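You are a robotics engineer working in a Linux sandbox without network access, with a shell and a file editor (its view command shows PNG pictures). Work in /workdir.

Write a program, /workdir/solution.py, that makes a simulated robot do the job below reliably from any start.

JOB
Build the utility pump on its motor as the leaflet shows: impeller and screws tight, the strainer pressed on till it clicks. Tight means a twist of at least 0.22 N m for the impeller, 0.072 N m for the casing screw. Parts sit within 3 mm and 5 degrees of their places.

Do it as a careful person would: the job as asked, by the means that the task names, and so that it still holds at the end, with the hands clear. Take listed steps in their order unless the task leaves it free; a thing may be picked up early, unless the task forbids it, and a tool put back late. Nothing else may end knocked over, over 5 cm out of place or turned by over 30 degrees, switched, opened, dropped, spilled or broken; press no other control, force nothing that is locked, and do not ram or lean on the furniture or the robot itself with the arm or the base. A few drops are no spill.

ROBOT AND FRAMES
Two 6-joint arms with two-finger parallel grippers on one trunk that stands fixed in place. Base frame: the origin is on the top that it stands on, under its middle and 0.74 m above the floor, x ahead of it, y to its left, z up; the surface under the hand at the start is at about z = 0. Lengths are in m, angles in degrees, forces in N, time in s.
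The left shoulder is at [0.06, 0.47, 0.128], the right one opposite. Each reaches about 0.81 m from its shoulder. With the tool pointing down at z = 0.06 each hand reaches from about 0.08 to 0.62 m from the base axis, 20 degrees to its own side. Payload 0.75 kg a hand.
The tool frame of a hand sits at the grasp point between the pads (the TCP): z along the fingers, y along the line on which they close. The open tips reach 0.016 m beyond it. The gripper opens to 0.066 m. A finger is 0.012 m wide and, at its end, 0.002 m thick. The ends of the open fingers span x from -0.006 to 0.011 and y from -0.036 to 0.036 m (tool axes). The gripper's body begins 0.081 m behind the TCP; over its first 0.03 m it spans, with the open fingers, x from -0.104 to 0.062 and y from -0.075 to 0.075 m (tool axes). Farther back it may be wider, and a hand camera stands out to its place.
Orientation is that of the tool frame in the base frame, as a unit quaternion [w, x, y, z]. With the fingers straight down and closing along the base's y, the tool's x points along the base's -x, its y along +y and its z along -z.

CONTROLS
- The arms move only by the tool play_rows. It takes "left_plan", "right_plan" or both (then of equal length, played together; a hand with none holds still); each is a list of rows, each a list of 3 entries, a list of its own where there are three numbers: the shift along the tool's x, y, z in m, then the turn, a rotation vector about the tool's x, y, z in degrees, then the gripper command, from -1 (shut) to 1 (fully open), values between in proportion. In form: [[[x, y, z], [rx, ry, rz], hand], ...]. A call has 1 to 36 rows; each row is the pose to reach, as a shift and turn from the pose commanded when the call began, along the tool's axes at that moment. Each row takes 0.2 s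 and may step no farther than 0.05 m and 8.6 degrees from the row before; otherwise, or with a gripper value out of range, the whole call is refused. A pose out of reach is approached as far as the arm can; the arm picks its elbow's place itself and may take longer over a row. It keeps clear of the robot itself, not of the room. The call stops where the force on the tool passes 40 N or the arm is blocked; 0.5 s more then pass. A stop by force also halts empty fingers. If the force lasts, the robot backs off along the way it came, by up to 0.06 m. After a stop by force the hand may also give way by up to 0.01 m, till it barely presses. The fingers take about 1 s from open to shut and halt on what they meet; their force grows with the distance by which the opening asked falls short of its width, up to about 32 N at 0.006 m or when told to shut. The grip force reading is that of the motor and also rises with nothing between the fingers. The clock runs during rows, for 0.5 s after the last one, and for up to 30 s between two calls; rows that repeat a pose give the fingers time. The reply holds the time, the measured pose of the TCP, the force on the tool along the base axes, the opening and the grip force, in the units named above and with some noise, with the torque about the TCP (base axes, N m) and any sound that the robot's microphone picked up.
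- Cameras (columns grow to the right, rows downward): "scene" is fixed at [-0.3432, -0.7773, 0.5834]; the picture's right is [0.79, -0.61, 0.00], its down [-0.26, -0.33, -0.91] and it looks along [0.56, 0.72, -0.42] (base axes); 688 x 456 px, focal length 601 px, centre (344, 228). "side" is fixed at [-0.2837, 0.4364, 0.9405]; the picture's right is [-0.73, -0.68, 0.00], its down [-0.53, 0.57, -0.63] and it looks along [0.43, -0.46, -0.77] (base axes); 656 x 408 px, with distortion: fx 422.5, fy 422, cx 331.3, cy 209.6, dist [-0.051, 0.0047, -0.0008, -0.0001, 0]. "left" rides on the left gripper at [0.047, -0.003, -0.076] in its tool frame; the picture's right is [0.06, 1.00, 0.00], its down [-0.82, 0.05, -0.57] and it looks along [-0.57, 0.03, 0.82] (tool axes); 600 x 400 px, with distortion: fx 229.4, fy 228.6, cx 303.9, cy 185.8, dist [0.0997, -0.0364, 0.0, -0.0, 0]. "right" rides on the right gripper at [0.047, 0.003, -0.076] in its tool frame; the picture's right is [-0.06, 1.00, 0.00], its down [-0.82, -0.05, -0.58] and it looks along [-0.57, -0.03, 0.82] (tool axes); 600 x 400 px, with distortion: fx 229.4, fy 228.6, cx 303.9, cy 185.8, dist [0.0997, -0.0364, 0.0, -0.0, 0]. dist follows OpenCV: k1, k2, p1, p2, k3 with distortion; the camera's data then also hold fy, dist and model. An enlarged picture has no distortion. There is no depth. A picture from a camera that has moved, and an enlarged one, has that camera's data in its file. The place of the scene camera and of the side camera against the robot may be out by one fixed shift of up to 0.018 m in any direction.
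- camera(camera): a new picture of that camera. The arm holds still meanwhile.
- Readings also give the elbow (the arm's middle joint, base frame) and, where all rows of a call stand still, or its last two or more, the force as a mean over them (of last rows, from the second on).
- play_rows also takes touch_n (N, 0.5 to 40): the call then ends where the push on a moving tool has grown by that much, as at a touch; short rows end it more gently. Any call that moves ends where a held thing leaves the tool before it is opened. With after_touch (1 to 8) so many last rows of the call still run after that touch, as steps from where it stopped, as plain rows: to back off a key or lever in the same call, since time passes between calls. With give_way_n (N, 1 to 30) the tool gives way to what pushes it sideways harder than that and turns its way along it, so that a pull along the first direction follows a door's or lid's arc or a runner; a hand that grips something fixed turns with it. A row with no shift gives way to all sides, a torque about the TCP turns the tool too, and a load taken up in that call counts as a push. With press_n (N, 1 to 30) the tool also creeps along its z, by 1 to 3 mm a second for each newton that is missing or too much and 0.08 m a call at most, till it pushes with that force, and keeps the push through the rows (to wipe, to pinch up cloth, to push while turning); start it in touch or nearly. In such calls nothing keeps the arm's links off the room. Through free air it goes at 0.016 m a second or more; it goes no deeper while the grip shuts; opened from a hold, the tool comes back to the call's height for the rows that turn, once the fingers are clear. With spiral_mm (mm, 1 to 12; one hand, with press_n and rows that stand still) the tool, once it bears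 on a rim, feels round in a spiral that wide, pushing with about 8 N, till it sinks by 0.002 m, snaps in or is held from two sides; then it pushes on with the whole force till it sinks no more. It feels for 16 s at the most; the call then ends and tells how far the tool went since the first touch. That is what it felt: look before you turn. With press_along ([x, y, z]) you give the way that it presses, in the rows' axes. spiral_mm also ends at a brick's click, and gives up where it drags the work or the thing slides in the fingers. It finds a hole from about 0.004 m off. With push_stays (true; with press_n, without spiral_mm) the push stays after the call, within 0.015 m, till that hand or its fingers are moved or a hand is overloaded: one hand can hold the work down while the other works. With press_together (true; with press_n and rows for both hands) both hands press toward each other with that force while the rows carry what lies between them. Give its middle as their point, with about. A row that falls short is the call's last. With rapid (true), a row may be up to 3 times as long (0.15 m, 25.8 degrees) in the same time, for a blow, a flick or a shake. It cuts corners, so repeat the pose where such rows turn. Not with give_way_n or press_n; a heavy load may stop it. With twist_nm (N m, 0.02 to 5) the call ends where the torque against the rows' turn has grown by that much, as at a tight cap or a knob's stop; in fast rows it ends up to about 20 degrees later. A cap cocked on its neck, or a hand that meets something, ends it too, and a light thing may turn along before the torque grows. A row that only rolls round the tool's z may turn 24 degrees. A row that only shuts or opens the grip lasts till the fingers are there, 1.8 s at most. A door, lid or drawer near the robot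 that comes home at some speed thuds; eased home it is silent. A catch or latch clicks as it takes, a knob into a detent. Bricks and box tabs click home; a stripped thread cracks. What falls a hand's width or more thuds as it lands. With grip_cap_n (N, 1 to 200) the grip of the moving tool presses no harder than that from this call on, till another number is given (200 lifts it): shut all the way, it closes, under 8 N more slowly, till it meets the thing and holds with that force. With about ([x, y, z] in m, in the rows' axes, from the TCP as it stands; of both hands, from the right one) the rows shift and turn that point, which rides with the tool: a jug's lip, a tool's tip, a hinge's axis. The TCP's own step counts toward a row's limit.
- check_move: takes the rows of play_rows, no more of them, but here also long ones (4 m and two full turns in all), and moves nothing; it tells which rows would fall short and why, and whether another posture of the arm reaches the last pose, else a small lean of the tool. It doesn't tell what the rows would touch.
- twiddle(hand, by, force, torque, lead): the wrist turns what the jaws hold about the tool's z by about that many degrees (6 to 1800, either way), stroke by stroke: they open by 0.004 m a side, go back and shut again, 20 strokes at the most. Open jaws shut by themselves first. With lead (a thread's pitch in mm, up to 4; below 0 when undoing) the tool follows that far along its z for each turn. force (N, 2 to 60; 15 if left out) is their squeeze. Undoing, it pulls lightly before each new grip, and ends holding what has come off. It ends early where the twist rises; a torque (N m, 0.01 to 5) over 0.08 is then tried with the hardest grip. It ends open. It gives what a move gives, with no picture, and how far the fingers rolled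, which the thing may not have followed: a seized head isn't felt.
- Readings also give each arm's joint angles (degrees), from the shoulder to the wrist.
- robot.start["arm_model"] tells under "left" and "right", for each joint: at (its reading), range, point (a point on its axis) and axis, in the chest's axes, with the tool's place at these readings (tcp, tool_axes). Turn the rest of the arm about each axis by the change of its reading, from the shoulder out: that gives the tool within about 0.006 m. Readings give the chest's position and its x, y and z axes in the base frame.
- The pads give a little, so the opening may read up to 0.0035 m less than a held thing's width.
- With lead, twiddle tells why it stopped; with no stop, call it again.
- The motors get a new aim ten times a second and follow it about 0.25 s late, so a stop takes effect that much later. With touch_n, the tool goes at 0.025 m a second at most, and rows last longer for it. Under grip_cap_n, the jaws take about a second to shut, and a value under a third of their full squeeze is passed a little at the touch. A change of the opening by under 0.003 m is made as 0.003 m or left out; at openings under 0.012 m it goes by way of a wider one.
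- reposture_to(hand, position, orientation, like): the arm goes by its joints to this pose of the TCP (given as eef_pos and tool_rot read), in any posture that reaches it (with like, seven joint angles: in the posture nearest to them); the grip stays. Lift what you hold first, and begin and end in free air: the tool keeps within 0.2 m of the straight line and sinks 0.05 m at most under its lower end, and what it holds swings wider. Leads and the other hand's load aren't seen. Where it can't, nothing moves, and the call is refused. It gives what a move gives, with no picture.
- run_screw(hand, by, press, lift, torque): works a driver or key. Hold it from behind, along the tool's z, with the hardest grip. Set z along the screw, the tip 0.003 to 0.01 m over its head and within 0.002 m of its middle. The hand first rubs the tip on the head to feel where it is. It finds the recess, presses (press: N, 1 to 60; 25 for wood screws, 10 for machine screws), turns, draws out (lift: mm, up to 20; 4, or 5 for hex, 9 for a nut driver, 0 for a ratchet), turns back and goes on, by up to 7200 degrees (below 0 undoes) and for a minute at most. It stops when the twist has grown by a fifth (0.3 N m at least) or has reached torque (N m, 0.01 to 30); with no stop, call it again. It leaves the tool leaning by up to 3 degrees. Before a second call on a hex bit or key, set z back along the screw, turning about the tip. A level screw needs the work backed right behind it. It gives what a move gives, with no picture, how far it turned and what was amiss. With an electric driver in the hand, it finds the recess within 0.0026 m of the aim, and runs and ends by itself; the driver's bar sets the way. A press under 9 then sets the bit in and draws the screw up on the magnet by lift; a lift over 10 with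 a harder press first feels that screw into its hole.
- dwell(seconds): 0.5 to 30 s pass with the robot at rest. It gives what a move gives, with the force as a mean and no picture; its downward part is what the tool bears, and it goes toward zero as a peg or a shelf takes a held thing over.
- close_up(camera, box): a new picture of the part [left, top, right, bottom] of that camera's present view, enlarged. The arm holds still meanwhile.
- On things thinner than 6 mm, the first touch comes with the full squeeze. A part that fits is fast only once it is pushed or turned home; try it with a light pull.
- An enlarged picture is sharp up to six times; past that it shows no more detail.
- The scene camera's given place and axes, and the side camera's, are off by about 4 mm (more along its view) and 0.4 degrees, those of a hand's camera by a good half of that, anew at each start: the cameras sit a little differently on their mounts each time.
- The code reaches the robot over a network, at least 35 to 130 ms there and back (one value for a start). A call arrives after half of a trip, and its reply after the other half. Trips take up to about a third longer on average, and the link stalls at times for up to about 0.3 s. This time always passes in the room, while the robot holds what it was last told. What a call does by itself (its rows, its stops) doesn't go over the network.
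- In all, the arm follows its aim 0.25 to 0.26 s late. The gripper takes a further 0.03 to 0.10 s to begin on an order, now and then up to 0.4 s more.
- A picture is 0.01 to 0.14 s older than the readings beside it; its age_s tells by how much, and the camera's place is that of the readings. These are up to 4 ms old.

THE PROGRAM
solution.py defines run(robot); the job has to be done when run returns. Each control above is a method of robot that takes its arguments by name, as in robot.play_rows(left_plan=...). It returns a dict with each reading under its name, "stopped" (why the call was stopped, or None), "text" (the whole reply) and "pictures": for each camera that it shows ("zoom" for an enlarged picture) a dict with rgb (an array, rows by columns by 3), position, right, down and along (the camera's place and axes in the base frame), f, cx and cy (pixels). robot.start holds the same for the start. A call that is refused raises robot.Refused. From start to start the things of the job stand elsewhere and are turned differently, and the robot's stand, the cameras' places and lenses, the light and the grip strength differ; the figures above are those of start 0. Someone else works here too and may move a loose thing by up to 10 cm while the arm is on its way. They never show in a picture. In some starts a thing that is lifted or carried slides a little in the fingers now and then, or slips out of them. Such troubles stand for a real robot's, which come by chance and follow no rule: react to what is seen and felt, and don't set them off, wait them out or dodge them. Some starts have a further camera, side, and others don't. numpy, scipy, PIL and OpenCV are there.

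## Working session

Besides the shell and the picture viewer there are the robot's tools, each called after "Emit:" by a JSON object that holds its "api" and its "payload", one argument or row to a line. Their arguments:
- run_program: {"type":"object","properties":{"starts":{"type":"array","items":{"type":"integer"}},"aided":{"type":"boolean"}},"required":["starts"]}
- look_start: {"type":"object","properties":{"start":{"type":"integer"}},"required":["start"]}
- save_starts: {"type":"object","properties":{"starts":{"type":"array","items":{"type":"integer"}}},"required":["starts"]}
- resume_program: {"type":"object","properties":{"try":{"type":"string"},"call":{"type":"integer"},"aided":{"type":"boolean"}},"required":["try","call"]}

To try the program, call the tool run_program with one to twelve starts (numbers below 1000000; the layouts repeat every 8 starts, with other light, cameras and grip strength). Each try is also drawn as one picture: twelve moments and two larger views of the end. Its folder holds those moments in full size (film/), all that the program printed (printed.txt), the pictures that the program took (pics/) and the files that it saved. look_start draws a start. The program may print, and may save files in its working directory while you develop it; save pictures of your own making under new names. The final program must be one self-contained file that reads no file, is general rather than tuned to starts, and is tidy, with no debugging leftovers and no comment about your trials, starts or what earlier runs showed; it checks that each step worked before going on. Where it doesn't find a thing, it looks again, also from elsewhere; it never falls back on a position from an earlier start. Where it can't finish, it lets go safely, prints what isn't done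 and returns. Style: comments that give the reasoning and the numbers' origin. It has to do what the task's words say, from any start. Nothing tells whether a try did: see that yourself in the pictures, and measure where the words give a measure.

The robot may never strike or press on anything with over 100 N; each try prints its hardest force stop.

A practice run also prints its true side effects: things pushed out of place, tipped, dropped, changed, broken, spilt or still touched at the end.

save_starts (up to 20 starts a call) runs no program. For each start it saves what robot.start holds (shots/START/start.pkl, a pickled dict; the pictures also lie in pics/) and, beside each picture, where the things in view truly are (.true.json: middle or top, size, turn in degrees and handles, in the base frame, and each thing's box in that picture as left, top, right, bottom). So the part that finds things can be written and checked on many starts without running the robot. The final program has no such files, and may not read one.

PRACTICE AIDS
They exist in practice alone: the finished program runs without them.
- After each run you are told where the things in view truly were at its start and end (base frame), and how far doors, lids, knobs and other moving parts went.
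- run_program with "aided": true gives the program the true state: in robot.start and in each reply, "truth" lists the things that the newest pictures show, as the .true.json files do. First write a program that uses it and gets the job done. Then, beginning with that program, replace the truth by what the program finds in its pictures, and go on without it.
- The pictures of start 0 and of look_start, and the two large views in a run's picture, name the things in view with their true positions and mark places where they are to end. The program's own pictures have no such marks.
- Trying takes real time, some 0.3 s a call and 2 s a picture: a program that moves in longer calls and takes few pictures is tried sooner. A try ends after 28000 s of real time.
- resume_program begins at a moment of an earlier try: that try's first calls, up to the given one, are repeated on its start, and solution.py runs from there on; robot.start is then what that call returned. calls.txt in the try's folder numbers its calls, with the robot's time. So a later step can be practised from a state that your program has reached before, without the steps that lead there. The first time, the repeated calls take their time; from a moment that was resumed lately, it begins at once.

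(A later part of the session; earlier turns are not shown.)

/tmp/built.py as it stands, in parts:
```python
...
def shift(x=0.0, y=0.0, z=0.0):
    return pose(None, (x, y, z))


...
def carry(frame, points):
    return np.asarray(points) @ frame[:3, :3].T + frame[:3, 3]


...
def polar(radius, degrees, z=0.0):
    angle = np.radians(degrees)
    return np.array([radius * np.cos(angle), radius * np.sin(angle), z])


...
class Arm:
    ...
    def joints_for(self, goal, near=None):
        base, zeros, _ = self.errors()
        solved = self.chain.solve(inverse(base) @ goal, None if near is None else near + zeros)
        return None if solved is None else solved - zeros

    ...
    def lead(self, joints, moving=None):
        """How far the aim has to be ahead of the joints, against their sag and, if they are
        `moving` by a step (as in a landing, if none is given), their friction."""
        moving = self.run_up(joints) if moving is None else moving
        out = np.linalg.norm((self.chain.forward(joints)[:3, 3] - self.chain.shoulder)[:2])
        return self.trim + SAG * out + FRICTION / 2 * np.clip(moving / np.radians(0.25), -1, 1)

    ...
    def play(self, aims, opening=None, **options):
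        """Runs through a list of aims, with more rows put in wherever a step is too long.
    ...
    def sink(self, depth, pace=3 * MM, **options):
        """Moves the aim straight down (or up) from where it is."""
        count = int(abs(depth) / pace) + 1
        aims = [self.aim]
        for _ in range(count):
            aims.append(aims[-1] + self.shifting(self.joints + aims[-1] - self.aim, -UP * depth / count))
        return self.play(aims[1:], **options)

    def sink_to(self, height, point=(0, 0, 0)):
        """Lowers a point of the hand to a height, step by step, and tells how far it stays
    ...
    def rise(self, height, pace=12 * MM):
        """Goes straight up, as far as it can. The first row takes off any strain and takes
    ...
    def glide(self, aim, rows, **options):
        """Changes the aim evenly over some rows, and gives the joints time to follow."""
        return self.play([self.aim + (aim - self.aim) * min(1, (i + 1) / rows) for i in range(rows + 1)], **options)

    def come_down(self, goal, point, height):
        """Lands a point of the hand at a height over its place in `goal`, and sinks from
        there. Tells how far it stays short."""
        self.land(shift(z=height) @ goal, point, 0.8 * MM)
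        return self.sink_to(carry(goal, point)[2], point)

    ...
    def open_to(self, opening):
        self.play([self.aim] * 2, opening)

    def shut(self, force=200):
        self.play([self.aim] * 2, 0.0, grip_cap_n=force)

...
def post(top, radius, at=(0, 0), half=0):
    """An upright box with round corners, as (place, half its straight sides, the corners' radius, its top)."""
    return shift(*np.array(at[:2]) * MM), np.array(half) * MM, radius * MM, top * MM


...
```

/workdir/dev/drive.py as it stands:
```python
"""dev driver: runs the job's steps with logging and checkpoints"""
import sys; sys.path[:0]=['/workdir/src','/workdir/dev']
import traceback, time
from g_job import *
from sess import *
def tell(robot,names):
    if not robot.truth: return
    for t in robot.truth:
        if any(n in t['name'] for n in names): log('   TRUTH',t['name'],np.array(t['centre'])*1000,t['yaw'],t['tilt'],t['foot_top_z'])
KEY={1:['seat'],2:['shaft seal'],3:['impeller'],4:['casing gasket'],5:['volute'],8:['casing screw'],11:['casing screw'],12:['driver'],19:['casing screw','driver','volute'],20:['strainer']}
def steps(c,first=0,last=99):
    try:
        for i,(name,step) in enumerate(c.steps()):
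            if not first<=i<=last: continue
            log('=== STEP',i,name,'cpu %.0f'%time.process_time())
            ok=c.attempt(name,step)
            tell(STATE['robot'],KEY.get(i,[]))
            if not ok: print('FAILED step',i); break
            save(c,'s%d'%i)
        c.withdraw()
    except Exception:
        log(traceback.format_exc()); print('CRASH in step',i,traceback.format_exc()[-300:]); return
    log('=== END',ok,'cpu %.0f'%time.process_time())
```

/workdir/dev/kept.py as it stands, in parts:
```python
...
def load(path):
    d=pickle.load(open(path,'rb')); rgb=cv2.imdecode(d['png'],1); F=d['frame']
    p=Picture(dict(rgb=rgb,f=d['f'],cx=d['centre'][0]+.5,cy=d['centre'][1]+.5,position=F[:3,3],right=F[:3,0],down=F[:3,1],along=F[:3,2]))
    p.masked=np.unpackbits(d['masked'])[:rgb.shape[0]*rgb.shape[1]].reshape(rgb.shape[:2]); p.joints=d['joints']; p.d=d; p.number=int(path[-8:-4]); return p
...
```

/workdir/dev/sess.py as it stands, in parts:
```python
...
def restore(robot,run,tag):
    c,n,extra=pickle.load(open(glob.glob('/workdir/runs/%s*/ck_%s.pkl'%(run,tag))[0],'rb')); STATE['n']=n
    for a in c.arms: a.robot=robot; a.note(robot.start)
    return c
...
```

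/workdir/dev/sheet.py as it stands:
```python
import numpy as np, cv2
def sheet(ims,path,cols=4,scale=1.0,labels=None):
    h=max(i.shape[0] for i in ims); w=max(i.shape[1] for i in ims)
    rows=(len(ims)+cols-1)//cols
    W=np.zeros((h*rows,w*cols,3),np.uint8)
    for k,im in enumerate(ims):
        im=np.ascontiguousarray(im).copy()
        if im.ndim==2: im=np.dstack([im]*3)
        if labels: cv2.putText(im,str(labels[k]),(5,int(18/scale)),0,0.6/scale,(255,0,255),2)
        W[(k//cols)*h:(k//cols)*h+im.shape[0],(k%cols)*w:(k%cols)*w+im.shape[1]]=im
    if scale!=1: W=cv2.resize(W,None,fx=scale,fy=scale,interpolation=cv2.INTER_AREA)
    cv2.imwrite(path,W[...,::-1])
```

```bash
cd /workdir; show(){ awk -v a=$2 -v b=$3 '{n=substr($1,2)+0; if(n>=a&&n<=b)print}' runs/$1/log.txt | grep -v -e "  land" -e calibration | cut -c1-${4:-190}; }; declare -f show > dev/show.sh; echo 79; show 063_start79 355 430; echo 72; show 063_start72 440 492
```

```text
79
[357 449s]     locate 0.68 388 [-0.03  0.    0.01] [-0.03  0.04 -0.05]
[357 449s] held casing 0.68 [ 3.66 -0.26 54.24] [0.13 0.46] open 37.4
[357 449s] line up [-0.68 -0.14 11.27]
[358 450s]   push 0 [-0.53  0.67  6.64] [ 5.  16.9  2.5]
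[359 452s]   push 0 [-0.58  0.24  1.45] [ 5.4 18.6  3.5]
[360 453s]   push 0 [-0.58  0.24  1.55] [ 1.6  4.4 -1.7]
[361 454s]   push 5 [-0.64 -0.46  1.55] [ 3.8 13.2  5. ]
[362 456s]   push 10 [-0.84 -0.57  1.05] [ 0.4 -1.2 -0.1]
[363 457s]   push 15 [-0.93 -0.57  1.05] [ 0.9 -2.6  4.4]
[364 458s]   push 20 [-0.84 -0.53  1.03] [ 1.7  1.7 11.9]
[365 460s]   push 25 [-0.74 -0.77  0.75] [-0.3 -8.3 10.6]
[371 466s]     locate 0.09 1016 [-0.47 -0.45  0.06] [-0.14  0.82 -0.32]
[372 466s]     locate 0.61 727 [ 0.02 -0.7   0.65] [ 0.69 -0.3  -0.47]
[372 466s]     locate 0.60 244 [0.01 0.03 0.07] [-0.    0.02 -0.01]
[372 466s]     locate 0.44 226 [ 0.09 -0.01  0.03] [ 0.   -0.   -0.08]
[372 466s]     locate 0.30 256 [-0.04 -0.   -0.02] [-0.01 -0.   -0.02]
[372 466s]     locate 0.23 248 [-0.06 -0.06  0.04] [-0.   -0.   -0.08]
[372 466s]     locate 0.13 275 [-0.1  -0.06 -0.01] [ 0.01 -0.01 -0.15]
[372 466s]     locate 0.61 728 [ 0.01 -0.02 -0.09] [ 0.02 -0.04  0.  ]
[372 466s] on motor casing 0.61 [ 0.03 -0.68  0.63] [ 0.71 -0.32 -0.47] high 1.3
[372 466s] CHECKPOINT s5 call 372
[372 466s] === STEP 6 put the first screw in cpu 35
[375 470s]     locate 0.61 294 [ 0.77 -2.2  -0.21] [ 0.1  -0.65 -0.14]
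[376 470s]     locate 0.58 181 [-0.56  0.01  1.58] [ 0.27 -0.17  0.  ]
[378 473s] approach screw right lean 8 turn -0
[379 473s]     locate 0.73 327 [ 0.17 -0.05  0.84] [-0.38 -0.29  0.  ]
[382 477s]     locate 0.75 319 [-0.31  0.22 -0.01] [ 0.18  0.52 -0.  ]
[385 480s] shut 7.8 [0.64 0.31 0.86] [0.33 3.18 4.45]
[387 483s]     locate 0.52 572 [-0.07 -0.25 -0.05] [-0.39  0.13  3.18]
[387 483s]     locate 0.75 569 [-4.59  0.77 -2.98] [1.1  6.13 0.29]
[387 483s] held screw 0.75 [ 8.27 -0.44 56.73] [-6.86  0.56] open 7.8
[390 487s]     locate 0.51 468 [ 0.02  0.06 -0.04] [ 0.03 -0.    0.97]
[390 487s]     locate 0.52 468 [-6.02  1.36 -3.06] [1.84 7.93 0.07]
[390 487s] held screw 0.51 [ 8.27 -0.38 56.77] [-6.86  0.52] open 7.8
[390 487s]     locate 0.54 226 [-0.42 -1.38 -0.01] [ 0.09  0.17 -0.  ]
[390 487s] line up [-2.11 -2.91 48.53]
[394 493s]     locate 0.57 492 [-0.05 -0.03 -0.02] [-0.04  0.07  0.09]
[394 493s]     locate 0.58 492 [-6.03  1.38 -3.02] [1.85 7.91 0.08]
[394 493s] held screw 0.57 [ 8.31 -0.42 56.79] [-6.92  0.58] open 7.8
[394 493s]     locate 0.50 287 [ 0.03 -0.04 -0.01] [ 0.1   0.16 -0.  ]
[394 493s] line up [-0.85  0.26 17.46]
[398 499s]     locate 0.62 539 [-0.06 -0.04  0.  ] [-0.02  0.07  0.  ]
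[398 499s]     locate 0.62 539 [-6.11  1.41 -2.65] [1.81 7.79 0.09]
[398 499s] held screw 0.62 [ 8.36 -0.48 56.78] [-6.99  0.62] open 7.8
[398 499s]     locate 0.51 306 [ 0.1   0.37 -0.01] [0.11 0.16 0.  ]
[398 499s] line up [-0.4  -0.4   4.96]
[401 502s]     locate 0.55 436 [-0.33  0.12 -0.05] [0.14 0.42 0.  ]
[401 502s]     locate 0.55 436 [-5.87  1.32 -2.96] [1.76 7.66 0.07]
[401 502s] held screw 0.55 [ 8.71 -0.43 56.79] [-7.43  0.57] open 7.8
[401 502s] lowered [-0.56 -0.09 -6.  ] 0.1 [ 7.6 20.   4.3]
[406 508s] sunk [ -1.07   0.62 -35.95] 0.2 [ 4.6 15.   3.9]
[409 510s]     locate 0.65 241 [-0.14  0.87 -0.  ] [ 0.14 -0.17  0.  ]
[409 510s] screw 0 0.65 [-0.14  0.87] head 44.97
[409 510s] CHECKPOINT s6 call 409
[409 510s] === STEP 7 put the second screw in cpu 42
[412 513s]     locate 0.62 280 [-0.11  0.11  0.2 ] [ 0.12 -0.8  -0.03]
[413 513s]     locate 0.13 180 [-1.81  2.67  0.13] [ 0.   -0.25 -0.  ]
[414 513s]     locate 0.70 237 [-0.3  -0.28  1.67] [-0.01 -0.19 -0.  ]
[416 517s] approach screw right lean 16 turn 0
[417 517s]     locate 0.73 298 [-0.1   0.29  0.54] [-0.09 -0.13  0.  ]
[420 521s]     locate 0.71 290 [ 0.06  0.36 -0.45] [ 0.11 -0.13  0.  ]
[423 525s] shut 7.8 [ 0.16 -0.67  1.16] [1.31 2.03 4.4 ]
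[425 528s]     locate 0.72 518 [0.49 0.11 0.35] [ 0.15 -0.61 -2.75]
[425 528s]     locate 0.73 510 [-6.11  0.46 -2.83] [ 0.6   8.09 -0.67]
[425 528s] held screw 0.72 [15.34  0.17 55.2 ] [-15.02  -0.12] open 7.8
[428 532s]     locate 0.47 402 [-0.03  0.11 -0.03] [0.12 0.05 2.51]
[428 532s]     locate 0.50 400 [-6.04  0.72 -2.91] [1.09 8.04 1.22]
[428 532s] held screw 0.47 [15.39  0.28 55.22] [-15.08  -0.23] open 7.8
[428 532s]     locate 0.19 200 [ 4.66  2.1  -0.  ] [-0.04 -0.16 -0.  ]
[428 532s] TROUBLE put the second screw in the hole for the screw doesn't show
72
[442 538s]     locate 0.40 373 [-0.97 -0.27 -0.12] [-0.37  1.22 -0.  ]
[442 538s]     locate 0.42 451 [-1.77 -0.95 -3.03] [-1.15  2.57  4.24]
[442 538s] held screw 0.42 [12.19 -1.04 56.79] [-11.04   1.48] open 7.7
[442 538s] lowered [-0.03  2.97 -6.5 ] -0.4 [ 3.2 18.   3.9]
[446 541s]     locate 0.25 485 [-0.27  0.04 -0.01] [0.08 0.36 2.21]
[446 541s]     locate 0.38 490 [-8.92 -1.55 -2.53] [-2.02 11.47  0.22]
[446 541s] held screw 0.38 [15.14 -0.66 56.55] [-14.92   1.  ] open 7.7
[446 541s]     locate 0.37 216 [-0.51 -0.77 -0.02] [-0.01 -0.23 -0.  ]
[446 541s] line up [ -2.56 -13.12  42.5 ]
[448 544s]     locate 0.41 448 [ 0.02 -0.02  0.01] [ 0.01 -0.02  0.02]
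[448 544s]     locate 0.41 447 [-6.18 -1.28 -2.88] [-1.64  7.96  0.16]
[448 544s] held screw 0.41 [15.12 -0.69 56.54] [-14.9   1. ] open 7.7
[448 544s]     locate 0.39 246 [ 0.14  0.37 -0.02] [-0.08 -0.22  0.  ]
[448 544s] line up [ 0.02 -0.32 15.4 ]
[453 552s]     locate 0.47 472 [-0.04  0.03 -0.02] [ 0.03  0.05 -0.  ]
[453 552s]     locate 0.47 472 [-6.28 -1.29 -2.6 ] [-1.6   7.84  0.13]
[453 552s] held screw 0.47 [15.16 -0.64 56.55] [-14.94   0.96] open 7.7
[453 552s]     locate 0.37 250 [-0.49 -0.14 -0.02] [-0.08 -0.13 -0.  ]
[453 552s] line up [-0.07  0.52  7.47]
[455 554s]     locate 0.40 388 [-0.75 -0.13 -0.04] [-0.19  0.94  0.  ]
[455 554s]     locate 0.40 468 [-3.24 -0.9  -3.06] [-1.14  4.28  0.1 ]
[455 554s] held screw 0.40 [12.93 -0.86 57.27] [-12.4    1.22] open 7.7
[455 554s] lowered [ 0.79  2.52 -5.45] 0.7 [ 2.7 17.   3.8]
[459 558s]     locate 0.33 412 [0.04 0.15 0.01] [ 0.21 -0.04  0.02]
[459 558s]     locate 0.37 416 [-8.33 -1.7  -2.66] [-2.19 10.61  0.2 ]
[459 558s] held screw 0.37 [14.92 -0.71 57.15] [-15.07   1.05] open 7.7
[459 558s]     locate 0.42 209 [ 0.43 -0.07 -0.02] [-0.06 -0.16  0.  ]
[459 558s] line up [-3.42 -2.04 42.63]
[461 560s]     locate 0.40 439 [-0.05  0.01 -0.02] [0.01 0.07 0.02]
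[461 560s]     locate 0.40 439 [-6.27 -1.29 -2.92] [-1.63  7.96  0.16]
[461 560s] held screw 0.40 [14.97 -0.69 57.15] [-15.14   1.03] open 7.7
[461 560s]     locate 0.40 241 [-0.26 -0.07 -0.02] [-0.1  -0.27 -0.  ]
[461 560s] line up [ 0.47  0.69 14.87]
[463 563s]     locate 0.48 479 [-0.08  0.04 -0.  ] [ 0.06  0.1  -0.  ]
[463 563s]     locate 0.48 481 [-6.46 -1.31 -2.39] [-1.55  7.71  0.13]
[463 563s] held screw 0.48 [15.04 -0.64 57.14] [-15.22   0.95] open 7.7
[463 563s]     locate 0.39 251 [-0.02  0.08 -0.03] [-0.12 -0.17 -0.  ]
[463 563s] line up [-0.16  0.18  5.77]
[466 565s]     locate 0.38 384 [-0.36 -0.08 -0.02] [-0.13  0.44 -0.  ]
[466 565s]     locate 0.39 445 [-3.37 -0.96 -3.16] [-1.21  4.38  0.1 ]
[466 565s] held screw 0.39 [12.5  -0.92 57.95] [-12.3   1.3] open 7.7
[466 565s] lowered [ 0.7   3.13 -6.75] -0.6 [ 3.8 17.8  4.5]
[467 568s] TROUBLE put the second screw in the screw doesn't go into its hole
[472 573s]     locate 0.42 475 [-0.15  0.13 -0.  ] [ 0.2  0.2 -0. ]
[472 573s]     locate 0.48 471 [-8.6  -1.67 -2.49] [-2.   10.54  0.19]
[472 573s] held screw 0.48 [14.84 -0.68 57.56] [-15.1    0.93] open 7.7
[472 573s]     locate 0.50 225 [-0.03 -0.88 -0.02] [ 0.06 -0.1  -0.  ]
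[472 573s] line up [ -2.89 -12.03  40.83]
[474 576s]     locate 0.52 455 [-0.14  0.04  0.04] [0.06 0.19 0.  ]
[474 576s]     locate 0.52 455 [-6.4  -1.31 -2.69] [-1.59  7.84  0.12]
[474 576s] held screw 0.52 [14.96 -0.61 57.48] [-15.26   0.83] open 7.7
[474 576s]     locate 0.49 248 [-0.12  0.3  -0.04] [ 0.1  -0.06 -0.  ]
[474 576s] line up [ 0.91 -1.3  14.66]
[477 580s]     locate 0.52 468 [ 0.01 -0.02 -0.  ] [-0.02 -0.01  0.  ]
[477 580s]     locate 0.52 471 [-6.51 -1.32 -2.4 ] [-1.55  7.73  0.12]
[477 580s] held screw 0.52 [14.95 -0.64 57.48] [-15.26   0.85] open 7.7
[477 580s]     locate 0.48 248 [-0.09 -0.17 -0.04] [ 0.11 -0.13 -0.  ]
[477 580s] line up [0.42 0.63 6.82]
[480 585s]     locate 0.53 467 [ 0.02  0.01 -0.02] [ 0.01 -0.02  0.  ]
[480 585s]     locate 0.53 467 [-6.41 -1.31 -2.69] [-1.59  7.84  0.12]
[480 585s] held screw 0.53 [14.94 -0.63 57.5 ] [-15.24   0.85] open 7.7
[480 585s]     locate 0.44 251 [ 0.13  0.05 -0.03] [ 0.13 -0.21 -0.  ]
[480 585s] line up [-0.24  0.53  7.31]
[483 587s]     locate 0.44 404 [0.41 0.01 0.07] [-0.   -0.53 -0.  ]
[483 587s]     locate 0.50 480 [-4.75 -1.06 -2.56] [-1.29  5.62  0.09]
[483 587s] held screw 0.50 [12.87 -0.79 57.61] [-12.56   1.1 ] open 7.7
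[483 587s] lowered [-1.03  2.16 -5.33] 0.2 [ 4.5 18.4  4.3]
[487 592s] sunk [ -1.3    2.23 -35.61] 0.6 [ 4.  17.3  2.7]
[488 593s] play_rows ['heard: thud', 'stopped in row 1 (right hand): the force on the tool passed its limit at 40 N (the readings are from after the stop); the commanded pose is now the meas
[488 593s] STOPPED [ 0.04 -1.58 -0.85 -0.04  0.3  -0.16] [ 3.42 14.38  4.37]
[490 595s]     locate 0.16 224 [-0.3  -2.55 -0.07] [-0.05  0.06 -0.  ]
[490 595s] screw 1 0.16 [-0.32 -2.55] head 44.80
[490 595s] TROUBLE put the second screw in a screw doesn't show in its ear
```

```bash
cd /workdir; python3 dev/ss.py 063_start79 398 428 4 0.55; cat dev/ss.py
```

```text
16
import sys,glob,cv2; sys.path[:0]=['/workdir/dev']
from sheet import sheet
# ss.py run first last [cols] [scale]
run=glob.glob('/workdir/runs/%s*'%sys.argv[1])[0]; a,b=int(sys.argv[2]),int(sys.argv[3])
fs=[f for f in sorted(glob.glob(run+'/seen/*.jpg')) if a<=int(f.split('/')[-1][:4])<=b]
cols=int(sys.argv[4]) if len(sys.argv)>4 else 3; sc=float(sys.argv[5]) if len(sys.argv)>5 else 1
print(len(fs)); sheet([cv2.imread(f)[...,::-1] for f in fs[:24]],'/workdir/v/a.png',cols,sc)
```

View /workdir/v/a.png

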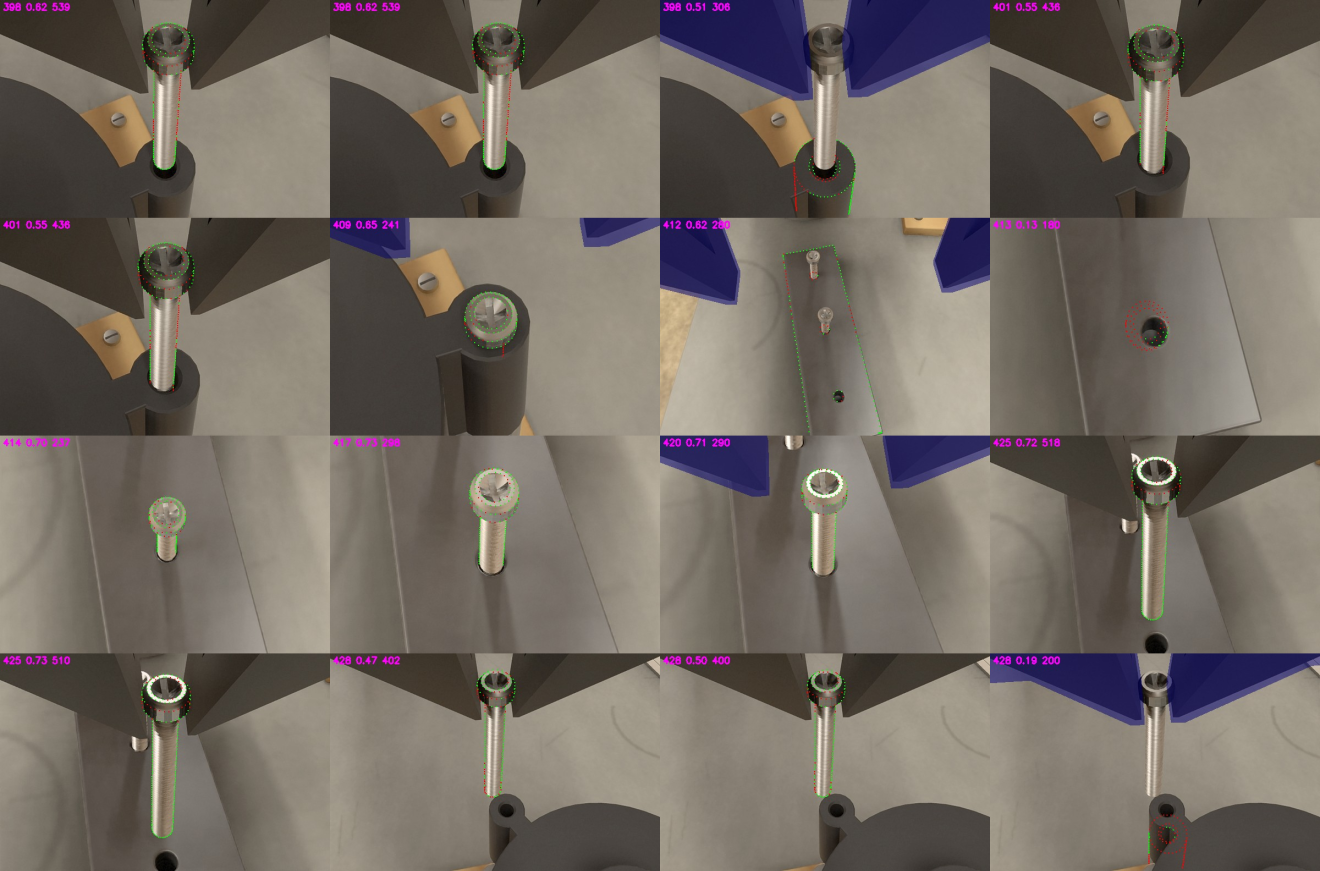

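```bash
cd /workdir; ls runs/063_start79 runs/063_start79/film; sed -n '405,430p' runs/063_start79/calls.txt | cut -c1-150; awk '$1>=405 && $1<=428' runs/063_start79/moves.txt | cut -c1-170
```

```text
runs/063_start79:
calls.txt
ck_s0.pkl
ck_s1.pkl
ck_s2.pkl
ck_s3.pkl
ck_s4.pkl
ck_s5.pkl
ck_s6.pkl
film
film.png
kept
log.txt
moves.txt
pics
printed.txt
seen
solution.py

runs/063_start79/film:
00_0s.png
01_27s.png
02_62s.png
03_85s.png
04_114s.png
05_160s.png
06_197s.png
07_273s.png
08_343s.png
09_425s.png
10_587s.png
11_626s.png
405 506.9 s play_rows
406 507.7 s play_rows
407 508.9 s play_rows
408 510.4 s play_rows
409 510.5 s close_up
410 510.8 s check_move
411 513.4 s play_rows
412 513.4 s close_up
413 513.7 s close_up
414 514.0 s close_up
415 515.9 s check_move
416 517.3 s play_rows
417 517.4 s close_up
418 519.4 s play_rows
419 521.3 s play_rows
420 521.3 s close_up
421 522.8 s play_rows
422 523.5 s play_rows
423 524.9 s play_rows
424 527.7 s play_rows
425 527.8 s close_up
426 528.5 s check_move
427 531.5 s play_rows
428 531.5 s close_up
429 533.0 s play_rows
430 535.2 s play_rows
405 right 1 71.340 29.372 57.028 -0.193 83.384 1.503 71.222 30.924 57.793 -0.473 83.144 1.394 0.0078 6.7 16.6 3.2 -0.16 -0.03 0.08
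406 right 1 71.340 29.366 57.280 -0.193 83.139 1.500 71.267 30.958 57.935 -0.548 82.876 1.445 0.0078 4.6 15.0 3.9 -0.14 -0.05 0.07
407 right 2 71.340 29.366 57.280 -0.193 83.139 1.500 71.286 30.978 57.915 -0.643 82.944 1.468 0.0238 5.36 14.58 3.49 -0.15 0.12 0.06
408 right 5 71.353 31.347 47.249 -0.443 91.811 1.596 71.242 31.342 49.416 -0.552 91.013 1.501 0.0238 -4.0 -16.0 -7.5 0.1 0.01 0.07
411 right 10 96.464 -10.104 113.195 -0.941 74.287 -0.194 96.429 -8.874 113.362 -0.914 74.317 0.164 0.0657 0.5 8.6 2.3 -0.13 0.05 0.1
416 right 4 97.193 -12.448 127.634 -0.813 45.939 0.249 97.555 -11.114 127.619 -1.626 46.189 1.184 0.0241 1.5 7.8 -0.6 -0.17 -0.03 0.08
418 right 6 97.367 -8.377 130.821 -0.783 39.738 0.740 97.514 -8.031 131.237 -1.788 39.405 1.730 0.0241 1.6 0.6 2.7 0.1 0.04 0.1
419 right 6 97.003 -8.965 131.403 -0.133 39.748 -0.572 96.874 -8.421 131.754 -0.643 39.476 -0.502 0.0241 0.7 -0.2 1.9 0.09 -0.09 0.21
421 right 3 97.003 -7.733 132.399 -0.106 37.521 -0.607 96.845 -7.189 132.588 -0.559 37.484 -0.409 0.0241 1.5 1.8 3.9 -0.18 -0.1 0.14
422 right 1 97.003 -7.459 132.604 -0.099 37.043 -0.616 96.912 -6.958 132.782 -0.597 37.060 -0.312 0.0241 0.8 1.2 5.4 -0.16 -0.12 0.11
423 right 2 97.003 -7.459 132.604 -0.099 37.043 -0.616 96.875 -6.854 133.038 -0.601 36.540 -0.343 0.0078 1.31 2.03 4.4 -0.23 -0.02 0.09
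424 right 11 96.579 -12.621 128.144 0.152 45.222 -1.481 96.889 -11.642 129.561 -0.331 44.552 -0.972 0.0078 0.2 -0.3 -5.9 0.13 0.0 0.03
427 right 12 81.993 32.151 38.583 -0.314 91.118 -0.875 82.429 32.463 40.480 -0.795 90.591 -0.584 0.0078 -1.9 -18.6 -9.4 0.12 -0.05 0.14
```

View /workdir/runs/063_start79/film.png

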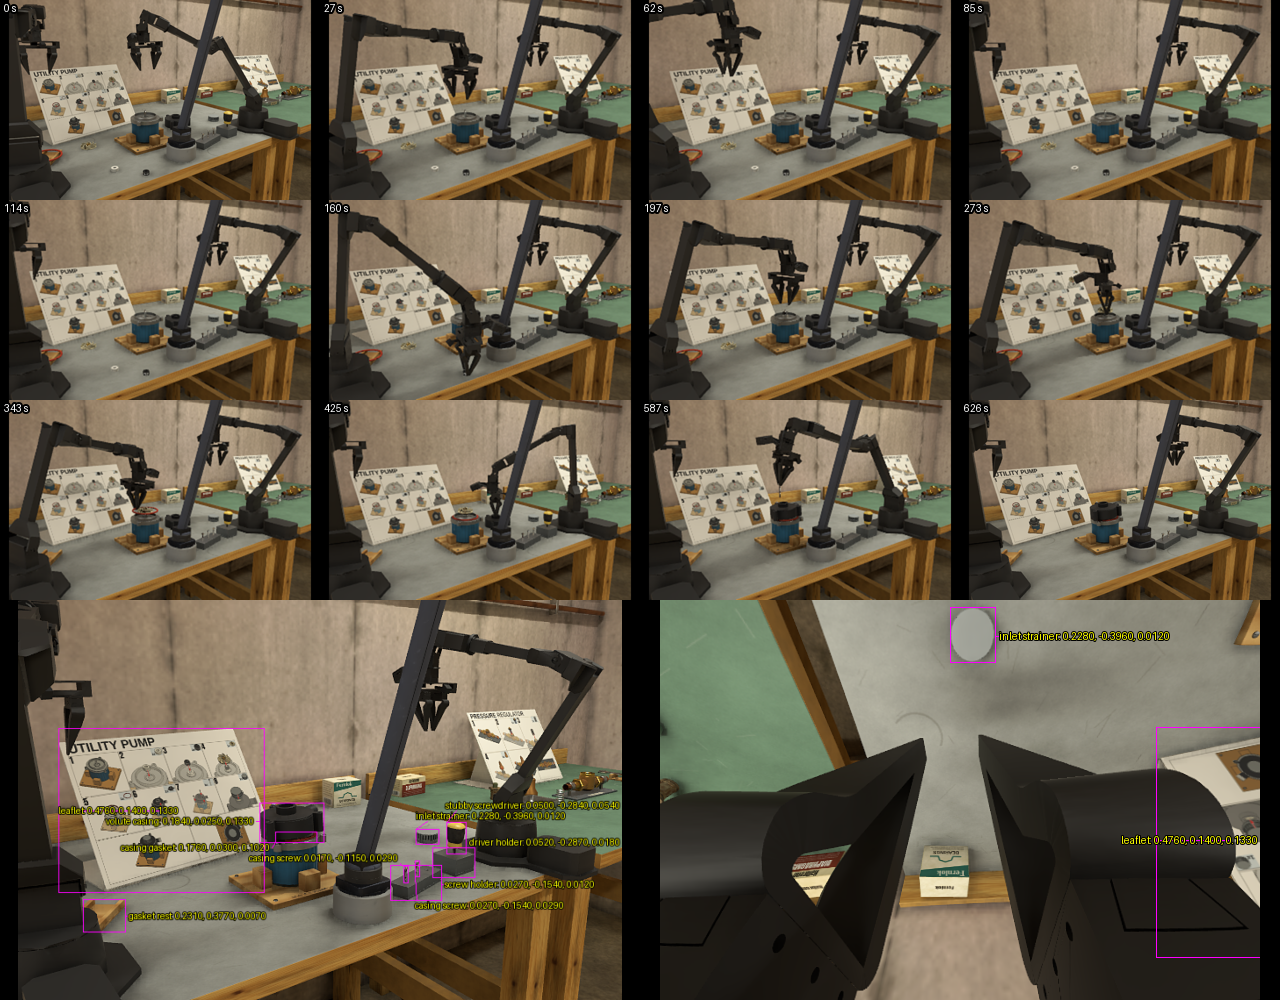

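```bash
cd /workdir; grep -h "^\[488" runs/063_start72/log.txt | cut -c1-330; awk '$1>=484 && $1<=489' runs/063_start72/moves.txt | cut -c1-170; grep -h -B3 -A3 "^\[694.*STOPPED" runs/063_start90/log.txt | cut -c1-260; grep -h -B2 "STOPPED" runs/063_start75/log.txt runs/063_start90/log.txt | grep play_rows | grep -v torque | cut -c1-300
cat > solution.py <<'E'
import sys; sys.path[:0]=['/workdir/src','/workdir/dev']
import numpy as np, json, cv2
def run(robot):
    V=json.load(open('/workdir/dev/var.json'))
    def go(w,**k):
        r=robot.play_rows(right_plan=[[[0,0,0],[0,0,0],max(-1,2*w/66-1)]]*2,**k)
        p=robot.close_up(camera='right',box=[214,150,394,270])
        cv2.imwrite('/workdir/v/rel_%d.png'%go.n,p['pictures']['zoom']['rgb'][...,::-1]); go.n+=1
        print(w,k,r['right_grip_width'],r['right_gripper_force'],r['right_ft_force'],r['stopped'],'thud' in r['text'],[(t['name'][:9],t['centre'],t['tilt']) for t in p.get('truth',[]) if 'casing' in t['name'] and 'gasket' not in t['name']])
    go.n=0
    for w,k in V: go(w,**k)
E
echo '[[0,{}],[12,{}],[16,{}],[24,{}]]' > dev/var.json
```

```text
[488 593s] play_rows ['heard: thud', 'stopped in row 1 (right hand): the force on the tool passed its limit at 40 N (the readings are from after the stop); the commanded pose is now the measured one']
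[488 593s] STOPPED [ 0.04 -1.58 -0.85 -0.04  0.3  -0.16] [ 3.42 14.38  4.37]
484 right 3 79.081 29.100 54.340 9.543 78.600 -31.357 78.991 30.983 54.822 9.529 78.612 -31.113 0.0077 3.3 19.1 3.7 -0.2 0.04 -0.11
485 right 3 79.081 28.949 56.698 9.600 76.416 -31.678 79.016 30.628 57.437 9.514 76.172 -31.481 0.0077 4.0 17.8 2.5 -0.15 -0.04 -0.11
486 right 2 79.081 28.912 58.282 9.648 74.884 -31.904 79.061 30.727 58.842 9.504 74.830 -31.672 0.0077 3.3 17.7 2.3 -0.16 -0.04 -0.1
487 right 1 79.081 28.913 58.488 9.655 74.680 -31.934 79.070 30.697 58.988 9.507 74.713 -31.683 0.0077 4.0 17.3 2.7 -0.18 -0.06 -0.1
488 right 2 79.081 28.913 58.488 9.655 74.680 -31.934 79.041 30.494 59.342 9.692 74.376 -31.778 0.0194 3.42 14.38 4.37 -0.13 -0.07 -0.04
489 right 5 79.065 30.435 49.418 9.285 82.716 -29.774 79.004 30.401 49.696 9.301 82.989 -30.027 0.0238 -0.8 -12.9 -5.6 0.16 0.02 0.14
[692 915s]     locate 0.62 262 [-0.25  0.09 -0.14] [ 0.05  0.03 -0.  ]
[692 915s] screw 1 0.62 [-1.82 -0.33] head 41.61
[694 920s] play_rows ['stopped in row 9 (left hand): the held thing left the tool; the commanded pose is now the measured one']
[694 920s] STOPPED [ 0.44 -0.9  -0.28  0.64 -0.06 -0.57] [ 0.1  2.4 -0.5]
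[697 923s]     locate 0.64 255 [0.43 0.23 0.46] [ 0.1   0.08 -0.  ]
[697 923s] screw 1 0.64 [-1.39 -0.1 ] head 41.63
[699 926s] CHECKPOINT s10 call 699
[372 453s] play_rows ['stopped in row 5 (right hand): the held thing left the tool; the commanded pose is now the measured one']
[443 548s] play_rows ['stopped in row 2 (left hand): the held thing left the tool; the commanded pose is now the measured one']
[484 630s] play_rows ["left hand out of reach, approached as far as the arm can: row 5 (row 5: the arm would meet the robot's body; short by 0.006 m and 0.0 degrees)"]
[545 684s] play_rows ["right hand out of reach, approached as far as the arm can: row 3 (row 3: the arm would meet the robot's body; short by 0.009 m and 1.0 degrees)"]
[694 920s] play_rows ['stopped in row 9 (left hand): the held thing left the tool; the commanded pose is now the measured one']
```

Emit:
{"api": "resume_program", "payload": {
  "try": "063_start72",
  "call": 487,
  "aided": true
}}

```text
start 72: the program ran to its end; ended at 597 s after 8 calls; force stops 0; side effects: none; picture: runs/064_start72/film.png
truly, at the start (base frame, m): seal seat middle [0.115, 0.262, 0.005], turned -109.0 degrees; shaft seal middle [0.004, 0.246, 0.006], turned -70.0 degrees; casing gasket middle [0.201, 0.363, 0.016], turned -90.0 degrees; volute casing middle [0.29, -0.226, 0.025], turned -85.0 degrees; impeller middle [0.11, 0.167, 0.006], turned -81.0 degrees; casing screw middle [0.072, -0.126, 0.029], turned -109.0 degrees; casing screw middle [0.059, -0.163, 0.029], turned -109.0 degrees; casing screw middle [0.046, -0.201, 0.029], turned -109.0 degrees; inlet strainer middle [0.256, -0.388, 0.012], turned -78.0 degrees; leaflet middle [0.408, 0.126, 0.133], turned -85.0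 degrees; gasket rest middle [0.201, 0.363, 0.007], turned -90.0 degrees; screw holder middle [0.059, -0.163, 0.012], turned -109.0 degrees; stubby screwdriver middle [0.038, -0.299, 0.054], turned 97.0 degrees; driver holder middle [0.04, -0.302, 0.018], turned -73.0 degrees
truly, at the end (base frame, m): seal seat middle [0.176, 0.03, 0.105], turned -110.0 degrees; shaft seal middle [0.176, 0.03, 0.116], turned -42.0 degrees; casing gasket middle [0.176, 0.029, 0.102], turned -159.0 degrees; volute casing middle [0.186, 0.016, 0.13], turned -87.0 degrees; impeller middle [0.176, 0.03, 0.127], turned 68.0 degrees; casing screw middle [0.072, -0.126, 0.029], turned -109.0 degrees; casing screw middle [0.14, 0.075, 0.125], turned 50.0 degrees; casing screw middle [0.236, 0.03, 0.124], turned -65.0 degrees; inlet strainer middle [0.256, -0.388, 0.012], turned -78.0 degrees; leaflet middle [0.408, 0.126, 0.133], turned -85.0 degrees; gasket rest middle [0.201, 0.363, 0.007], turned -90.0 degrees; screw holder middle [0.059, -0.163, 0.012], turned -109.0 degrees; stubby screwdriver middle [0.038, -0.299, 0.054], turned 97.0 degrees; driver holder middle [0.04, -0.302, 0.018], turned -73.0 degrees
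0 {} 0.0077 33.1 [3.0, 16.4, 2.9] None False [('volute ca', [0.185, 0.018, 0.129], 0), ('casing sc', [0.072, -0.126, 0.029], 0), ('casing sc', [0.141, 0.078, 0.129], 0), ('casing sc', [0.236, 0.03, 0.124], 0)]
12 {} 0.0118 0.0 [2.5, 14.0, 0.9] None False [('volute ca', [0.186, 0.016, 0.13], 2), ('casing sc', [0.072, -0.126, 0.029], 0), ('casing sc', [0.14, 0.075, 0.125], 4), ('casing sc', [0.236, 0.03, 0.124], 0)]
16 {} 0.0156 0.1 [1.4, 6.9, -1.1] None False [('volute ca', [0.186, 0.016, 0.13], 2), ('casing sc', [0.072, -0.126, 0.029], 0), ('casing sc', [0.14, 0.075, 0.125], 4), ('casing sc', [0.236, 0.03, 0.124], 0)]
24 {} 0.0238 0.1 [1.2, 7.1, -1.4] None False [('volute ca', [0.186, 0.016, 0.13], 2), ('casing sc', [0.072, -0.126, 0.029], 0), ('casing sc', [0.14, 0.075, 0.125], 4), ('casing sc', [0.236, 0.03, 0.124], 0)]
```

```bash
cd /workdir; python3 - <<'E'
import sys,cv2; sys.path.insert(0,'dev')
from sheet import sheet
sheet([cv2.imread('v/rel_%d.png'%i)[...,::-1] for i in (0,1)],'v/a.png',2,1.2)
E
sed -n 1,12p runs/064_start72/calls.txt | tail -3; tail -9 runs/064_start72/calls.txt
```

```text
10 9.2 s play_rows
11 9.3 s close_up
12 9.9 s check_move
487 592.3 s play_rows
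488 593.3 s play_rows
489 593.4 s close_up
490 594.4 s play_rows
491 594.5 s close_up
492 595.7 s play_rows
493 595.8 s close_up
494 597.0 s play_rows
495 597.0 s close_up
```

View /workdir/v/a.png

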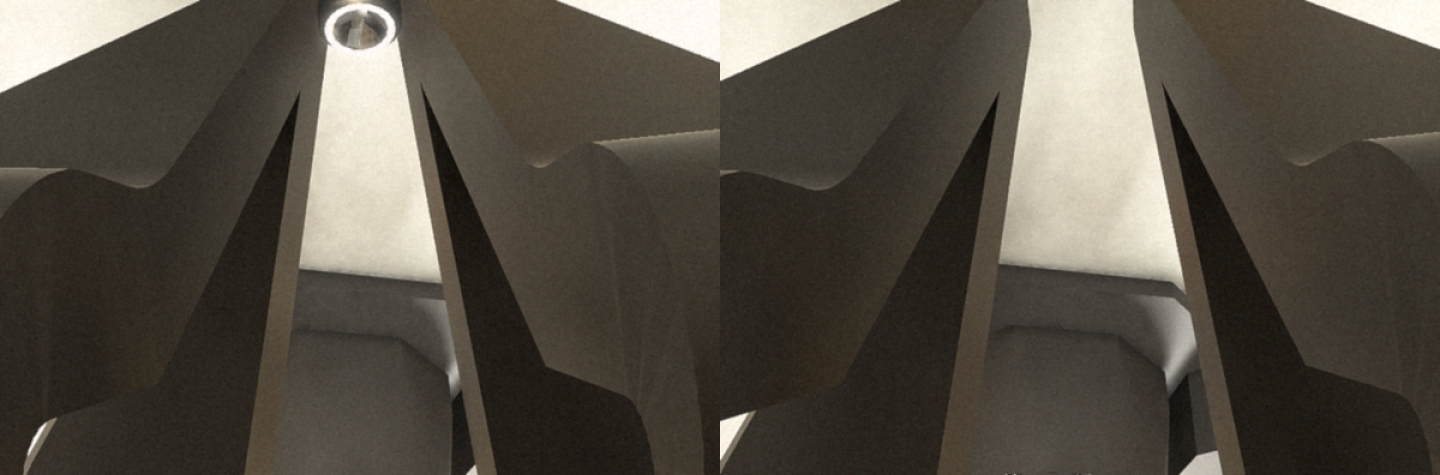

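```bash
cd /workdir; sed -i 's/box=\[214,150,394,270\]/box=[214,70,394,190]/' solution.py; echo '[[0,{"grip_cap_n":10}],[0,{"grip_cap_n":4}],[0,{"grip_cap_n":1}],[12,{}],[24,{}]]' > dev/var.json
```

```text
(no output)
```

Emit:
{"api": "resume_program", "payload": {
  "try": "063_start72",
  "call": 487,
  "aided": true
}}

```text
start 72: the program ran to its end; ended at 598 s after 10 calls; force stops 0; side effects: none; picture: runs/065_start72/film.png
truly, at the start (base frame, m): seal seat middle [0.115, 0.262, 0.005], turned -109.0 degrees; shaft seal middle [0.004, 0.246, 0.006], turned -70.0 degrees; casing gasket middle [0.201, 0.363, 0.016], turned -90.0 degrees; volute casing middle [0.29, -0.226, 0.025], turned -85.0 degrees; impeller middle [0.11, 0.167, 0.006], turned -81.0 degrees; casing screw middle [0.072, -0.126, 0.029], turned -109.0 degrees; casing screw middle [0.059, -0.163, 0.029], turned -109.0 degrees; casing screw middle [0.046, -0.201, 0.029], turned -109.0 degrees; inlet strainer middle [0.256, -0.388, 0.012], turned -78.0 degrees; leaflet middle [0.408, 0.126, 0.133], turned -85.0 degrees; gasket rest middle [0.201, 0.363, 0.007], turned -90.0 degrees; screw holder middle [0.059, -0.163, 0.012], turned -109.0 degrees; stubby screwdriver middle [0.038, -0.299, 0.054], turned 97.0 degrees; driver holder middle [0.04, -0.302, 0.018], turned -73.0 degrees
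truly, at the end (base frame, m): casing gasket middle [0.176, 0.029, 0.102], turned -159.0 degrees; volute casing middle [0.185, 0.019, 0.129], turned -90.0 degrees; impeller middle [0.176, 0.03, 0.127], turned 68.0 degrees; casing screw middle [0.072, -0.126, 0.029], turned -109.0 degrees; casing screw middle [0.142, 0.079, 0.124], turned -71.0 degrees; inlet strainer middle [0.256, -0.388, 0.012], turned -78.0 degrees; leaflet middle [0.408, 0.126, 0.133], turned -85.0 degrees; gasket rest middle [0.201, 0.363, 0.007], turned -90.0 degrees; screw holder middle [0.059, -0.163, 0.012], turned -109.0 degrees; stubby screwdriver middle [0.038, -0.299, 0.054], turned 97.0 degrees; driver holder middle [0.04, -0.302, 0.018], turned -73.0 degrees
0 {'grip_cap_n': 10} 0.0082 11.6 [3.9, 17.1, 3.5] None False [('volute ca', [0.185, 0.018, 0.129], 0), ('casing sc', [0.072, -0.126, 0.029], 0), ('casing sc', [0.14, 0.078, 0.128], 0)]
0 {'grip_cap_n': 4} 0.0084 4.4 [1.2, 3.0, -2.9] None False [('volute ca', [0.185, 0.018, 0.129], 0), ('casing sc', [0.072, -0.126, 0.029], 0), ('casing sc', [0.14, 0.077, 0.128], 0)]
0 {'grip_cap_n': 1} 0.0086 2.5 [2.9, 10.4, 1.4] None False [('volute ca', [0.185, 0.018, 0.129], 0), ('casing sc', [0.072, -0.126, 0.029], 0), ('casing sc', [0.14, 0.078, 0.131], 2)]
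12 {} 0.0118 0.7 [1.0, 2.9, -1.4] None False [('volute ca', [0.185, 0.019, 0.129], 0), ('casing sc', [0.072, -0.126, 0.029], 0), ('casing sc', [0.142, 0.079, 0.124], 0)]
24 {} 0.0238 0.0 [3.3, 13.8, 1.7] None False [('volute ca', [0.185, 0.019, 0.129], 0), ('casing sc', [0.072, -0.126, 0.029], 0), ('casing sc', [0.142, 0.079, 0.124], 0)]
```

```bash
cd /workdir; cat > solution.py <<'E'
import sys; sys.path[:0]=['/workdir/src','/workdir/dev']
import numpy as np, json, cv2
from scipy.spatial.transform import Rotation as R
def run(robot):
    V=json.load(open('/workdir/dev/var.json'))
    r=robot.start
    for w,d,k in V:
        q=r['right_tool_rot']; M=R.from_quat(q[1:]+q[:1]).as_matrix(); s=M.T@np.array(d)/1000
        r=robot.play_rows(right_plan=[[(s*a).tolist(),[0,0,0],max(-1,2*w/66-1)] for a in (.5,1)],**k)
        p=robot.close_up(camera='right',box=[214,70,394,190])
        print(w,d,k,np.round(np.array(r['right_eef_pos'])*1000,1),r['right_ft_force'],r['stopped'],'thud' in r['text'],[(t['centre'],t['tilt']) for t in p.get('truth',[]) if 'casing' in t['name'] and 'gasket' not in t['name'] and t['centre'][1]>0 and t['centre'][0]<.2])
E
echo '[[0,[0,0,-2],{}],[0,[0,0,-2],{}],[0,[0,0,-2],{}],[0,[0,0,-2],{}],[24,[0,0,0],{}]]' > dev/var.json
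```

```text
(no output)
```

Emit:
{"api": "resume_program", "payload": {
  "try": "063_start72",
  "call": 487,
  "aided": true
}}

```text
start 72: the program ran to its end; ended at 598 s after 10 calls; force stops 0; side effects: none; picture: runs/066_start72/film.png
truly, at the start (base frame, m): seal seat middle [0.115, 0.262, 0.005], turned -109.0 degrees; shaft seal middle [0.004, 0.246, 0.006], turned -70.0 degrees; casing gasket middle [0.201, 0.363, 0.016], turned -90.0 degrees; volute casing middle [0.29, -0.226, 0.025], turned -85.0 degrees; impeller middle [0.11, 0.167, 0.006], turned -81.0 degrees; casing screw middle [0.072, -0.126, 0.029], turned -109.0 degrees; casing screw middle [0.059, -0.163, 0.029], turned -109.0 degrees; casing screw middle [0.046, -0.201, 0.029], turned -109.0 degrees; inlet strainer middle [0.256, -0.388, 0.012], turned -78.0 degrees; leaflet middle [0.408, 0.126, 0.133], turned -85.0 degrees; gasket rest middle [0.201, 0.363, 0.007], turned -90.0 degrees; screw holder middle [0.059, -0.163, 0.012], turned -109.0 degrees; stubby screwdriver middle [0.038, -0.299, 0.054], turned 97.0 degrees; driver holder middle [0.04, -0.302, 0.018], turned -73.0 degrees
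truly, at the end (base frame, m): casing gasket middle [0.176, 0.029, 0.102], turned -159.0 degrees; volute casing middle [0.185, 0.018, 0.129], turned -90.0 degrees; impeller middle [0.176, 0.03, 0.127], turned 68.0 degrees; casing screw middle [0.072, -0.126, 0.029], turned -109.0 degrees; casing screw middle [0.141, 0.079, 0.124], turned -104.0 degrees; inlet strainer middle [0.256, -0.388, 0.012], turned -78.0 degrees; leaflet middle [0.408, 0.126, 0.133], turned -85.0 degrees; gasket rest middle [0.201, 0.363, 0.007], turned -90.0 degrees; screw holder middle [0.059, -0.163, 0.012], turned -109.0 degrees; stubby screwdriver middle [0.038, -0.299, 0.054], turned 97.0 degrees; driver holder middle [0.04, -0.302, 0.018], turned -73.0 degrees
0 [0, 0, -2] {} [134.9  84.5 166.9] [3.9, 15.5, 3.4] None False [([0.185, 0.018, 0.129], 0), ([0.141, 0.079, 0.128], 0)]
0 [0, 0, -2] {} [135.3  84.1 164.3] [3.5, 16.1, 1.7] None False [([0.185, 0.018, 0.129], 0), ([0.141, 0.078, 0.126], 2)]
0 [0, 0, -2] {} [135.8  84.  162.9] [2.9, 14.0, 2.3] None False [([0.185, 0.018, 0.129], 0), ([0.141, 0.079, 0.124], 0)]
0 [0, 0, -2] {} [135.5  83.8 162.9] [2.8, 6.5, -0.5] None False [([0.185, 0.018, 0.129], 0), ([0.141, 0.079, 0.124], 0)]
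24 [0, 0, 0] {} [134.1  83.5 163. ] [1.2, 7.4, -0.2] None False [([0.185, 0.018, 0.129], 0), ([0.141, 0.079, 0.124], 0)]
```

```bash
cd /workdir; grep CHECKPOINT runs/063_start72/log.txt | sed -n '6,7p'; cat > solution.py <<'E'
import sys; sys.path[:0]=['/workdir/src','/workdir/dev']
from drive import *
import json
def run(robot):
    robot=Spy(robot); V=json.load(open('/workdir/dev/var.json'))
    c=restore(robot,'063_start72','s6'); arm=c.arms[1]
    row=[l.split() for l in open('/workdir/runs/063_start72/moves.txt') if l.startswith('487 ')][0]
    arm.aim=np.radians([float(v) for v in row[3:9]]); arm.adrift=False; arm.grip=-1.0
    stand=shift(1.0*MM,0.8*MM,-4.0*MM)@arm.tool
    rng=np.random.default_rng(V['seed'])
    def state():
        p=robot.close_up(camera='right',box=[154,20,454,220])
        T=p['truth']; cas=[t for t in T if 'volute' in t['name']]; s=[t for t in T if t['name']=='casing screw' and t['centre'][1]>0.04]
        f=lambda t:(np.rint(np.array(t['centre'])*1000).astype(int).tolist(),t['tilt'])
        return (f(cas[0])+(cas[0]['yaw'],) if cas else None),(f(s[0]) if s else None)
    z=carry(stand,PAD)[2]
    # safe first release
    arm.sink(6*MM,2*MM); arm.open_to(24*MM)
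    out=[]
    for i in range(V['n']):
        arm.rise(10*MM); arm.come_down(stand,PAD,8*MM); arm.shut()
        arm.rise(max(V['gap'],0)*MM+(14 if V['gap']<25 else 3)*MM,4*MM)
        off=polar(rng.uniform(*V['off'])*MM,rng.uniform(0,360))
        now=carry(arm.tool,PAD); j=arm.joints_for(shift(*off[:2],now[2]-z-3*MM)@stand)
        arm.glide(j+arm.lead(j),3)
        if V['gap']>0: arm.sink_to(z+V['gap']*MM,PAD)
        else: arm.sink_to(z+2*MM,PAD); arm.sink((2-V['gap'])*MM,2*MM)
        miss=(carry(arm.tool,PAD)-carry(stand,PAD))/MM
        pre=state(); ok=arm.play([arm.aim]*2,24*MM); post=state()
        log(i,miss,pre,post,ok); out.append(np.hypot(*miss[:2]))
        if not ok or post[0] is None or post[1] is None or post[0][1]>0 or abs(post[0][2]+90)>1 or post[1][0][2]>125:
            print('KICK at',i,miss,pre,post,ok); break
    print(V,len(out),'offsets',np.round(out,1))
E
echo '{"gap":3.5,"off":[1,2.5],"n":40,"seed":1}' > dev/var.json
```

```text
[381 467s] CHECKPOINT s5 call 381
[414 506s] CHECKPOINT s6 call 414
```

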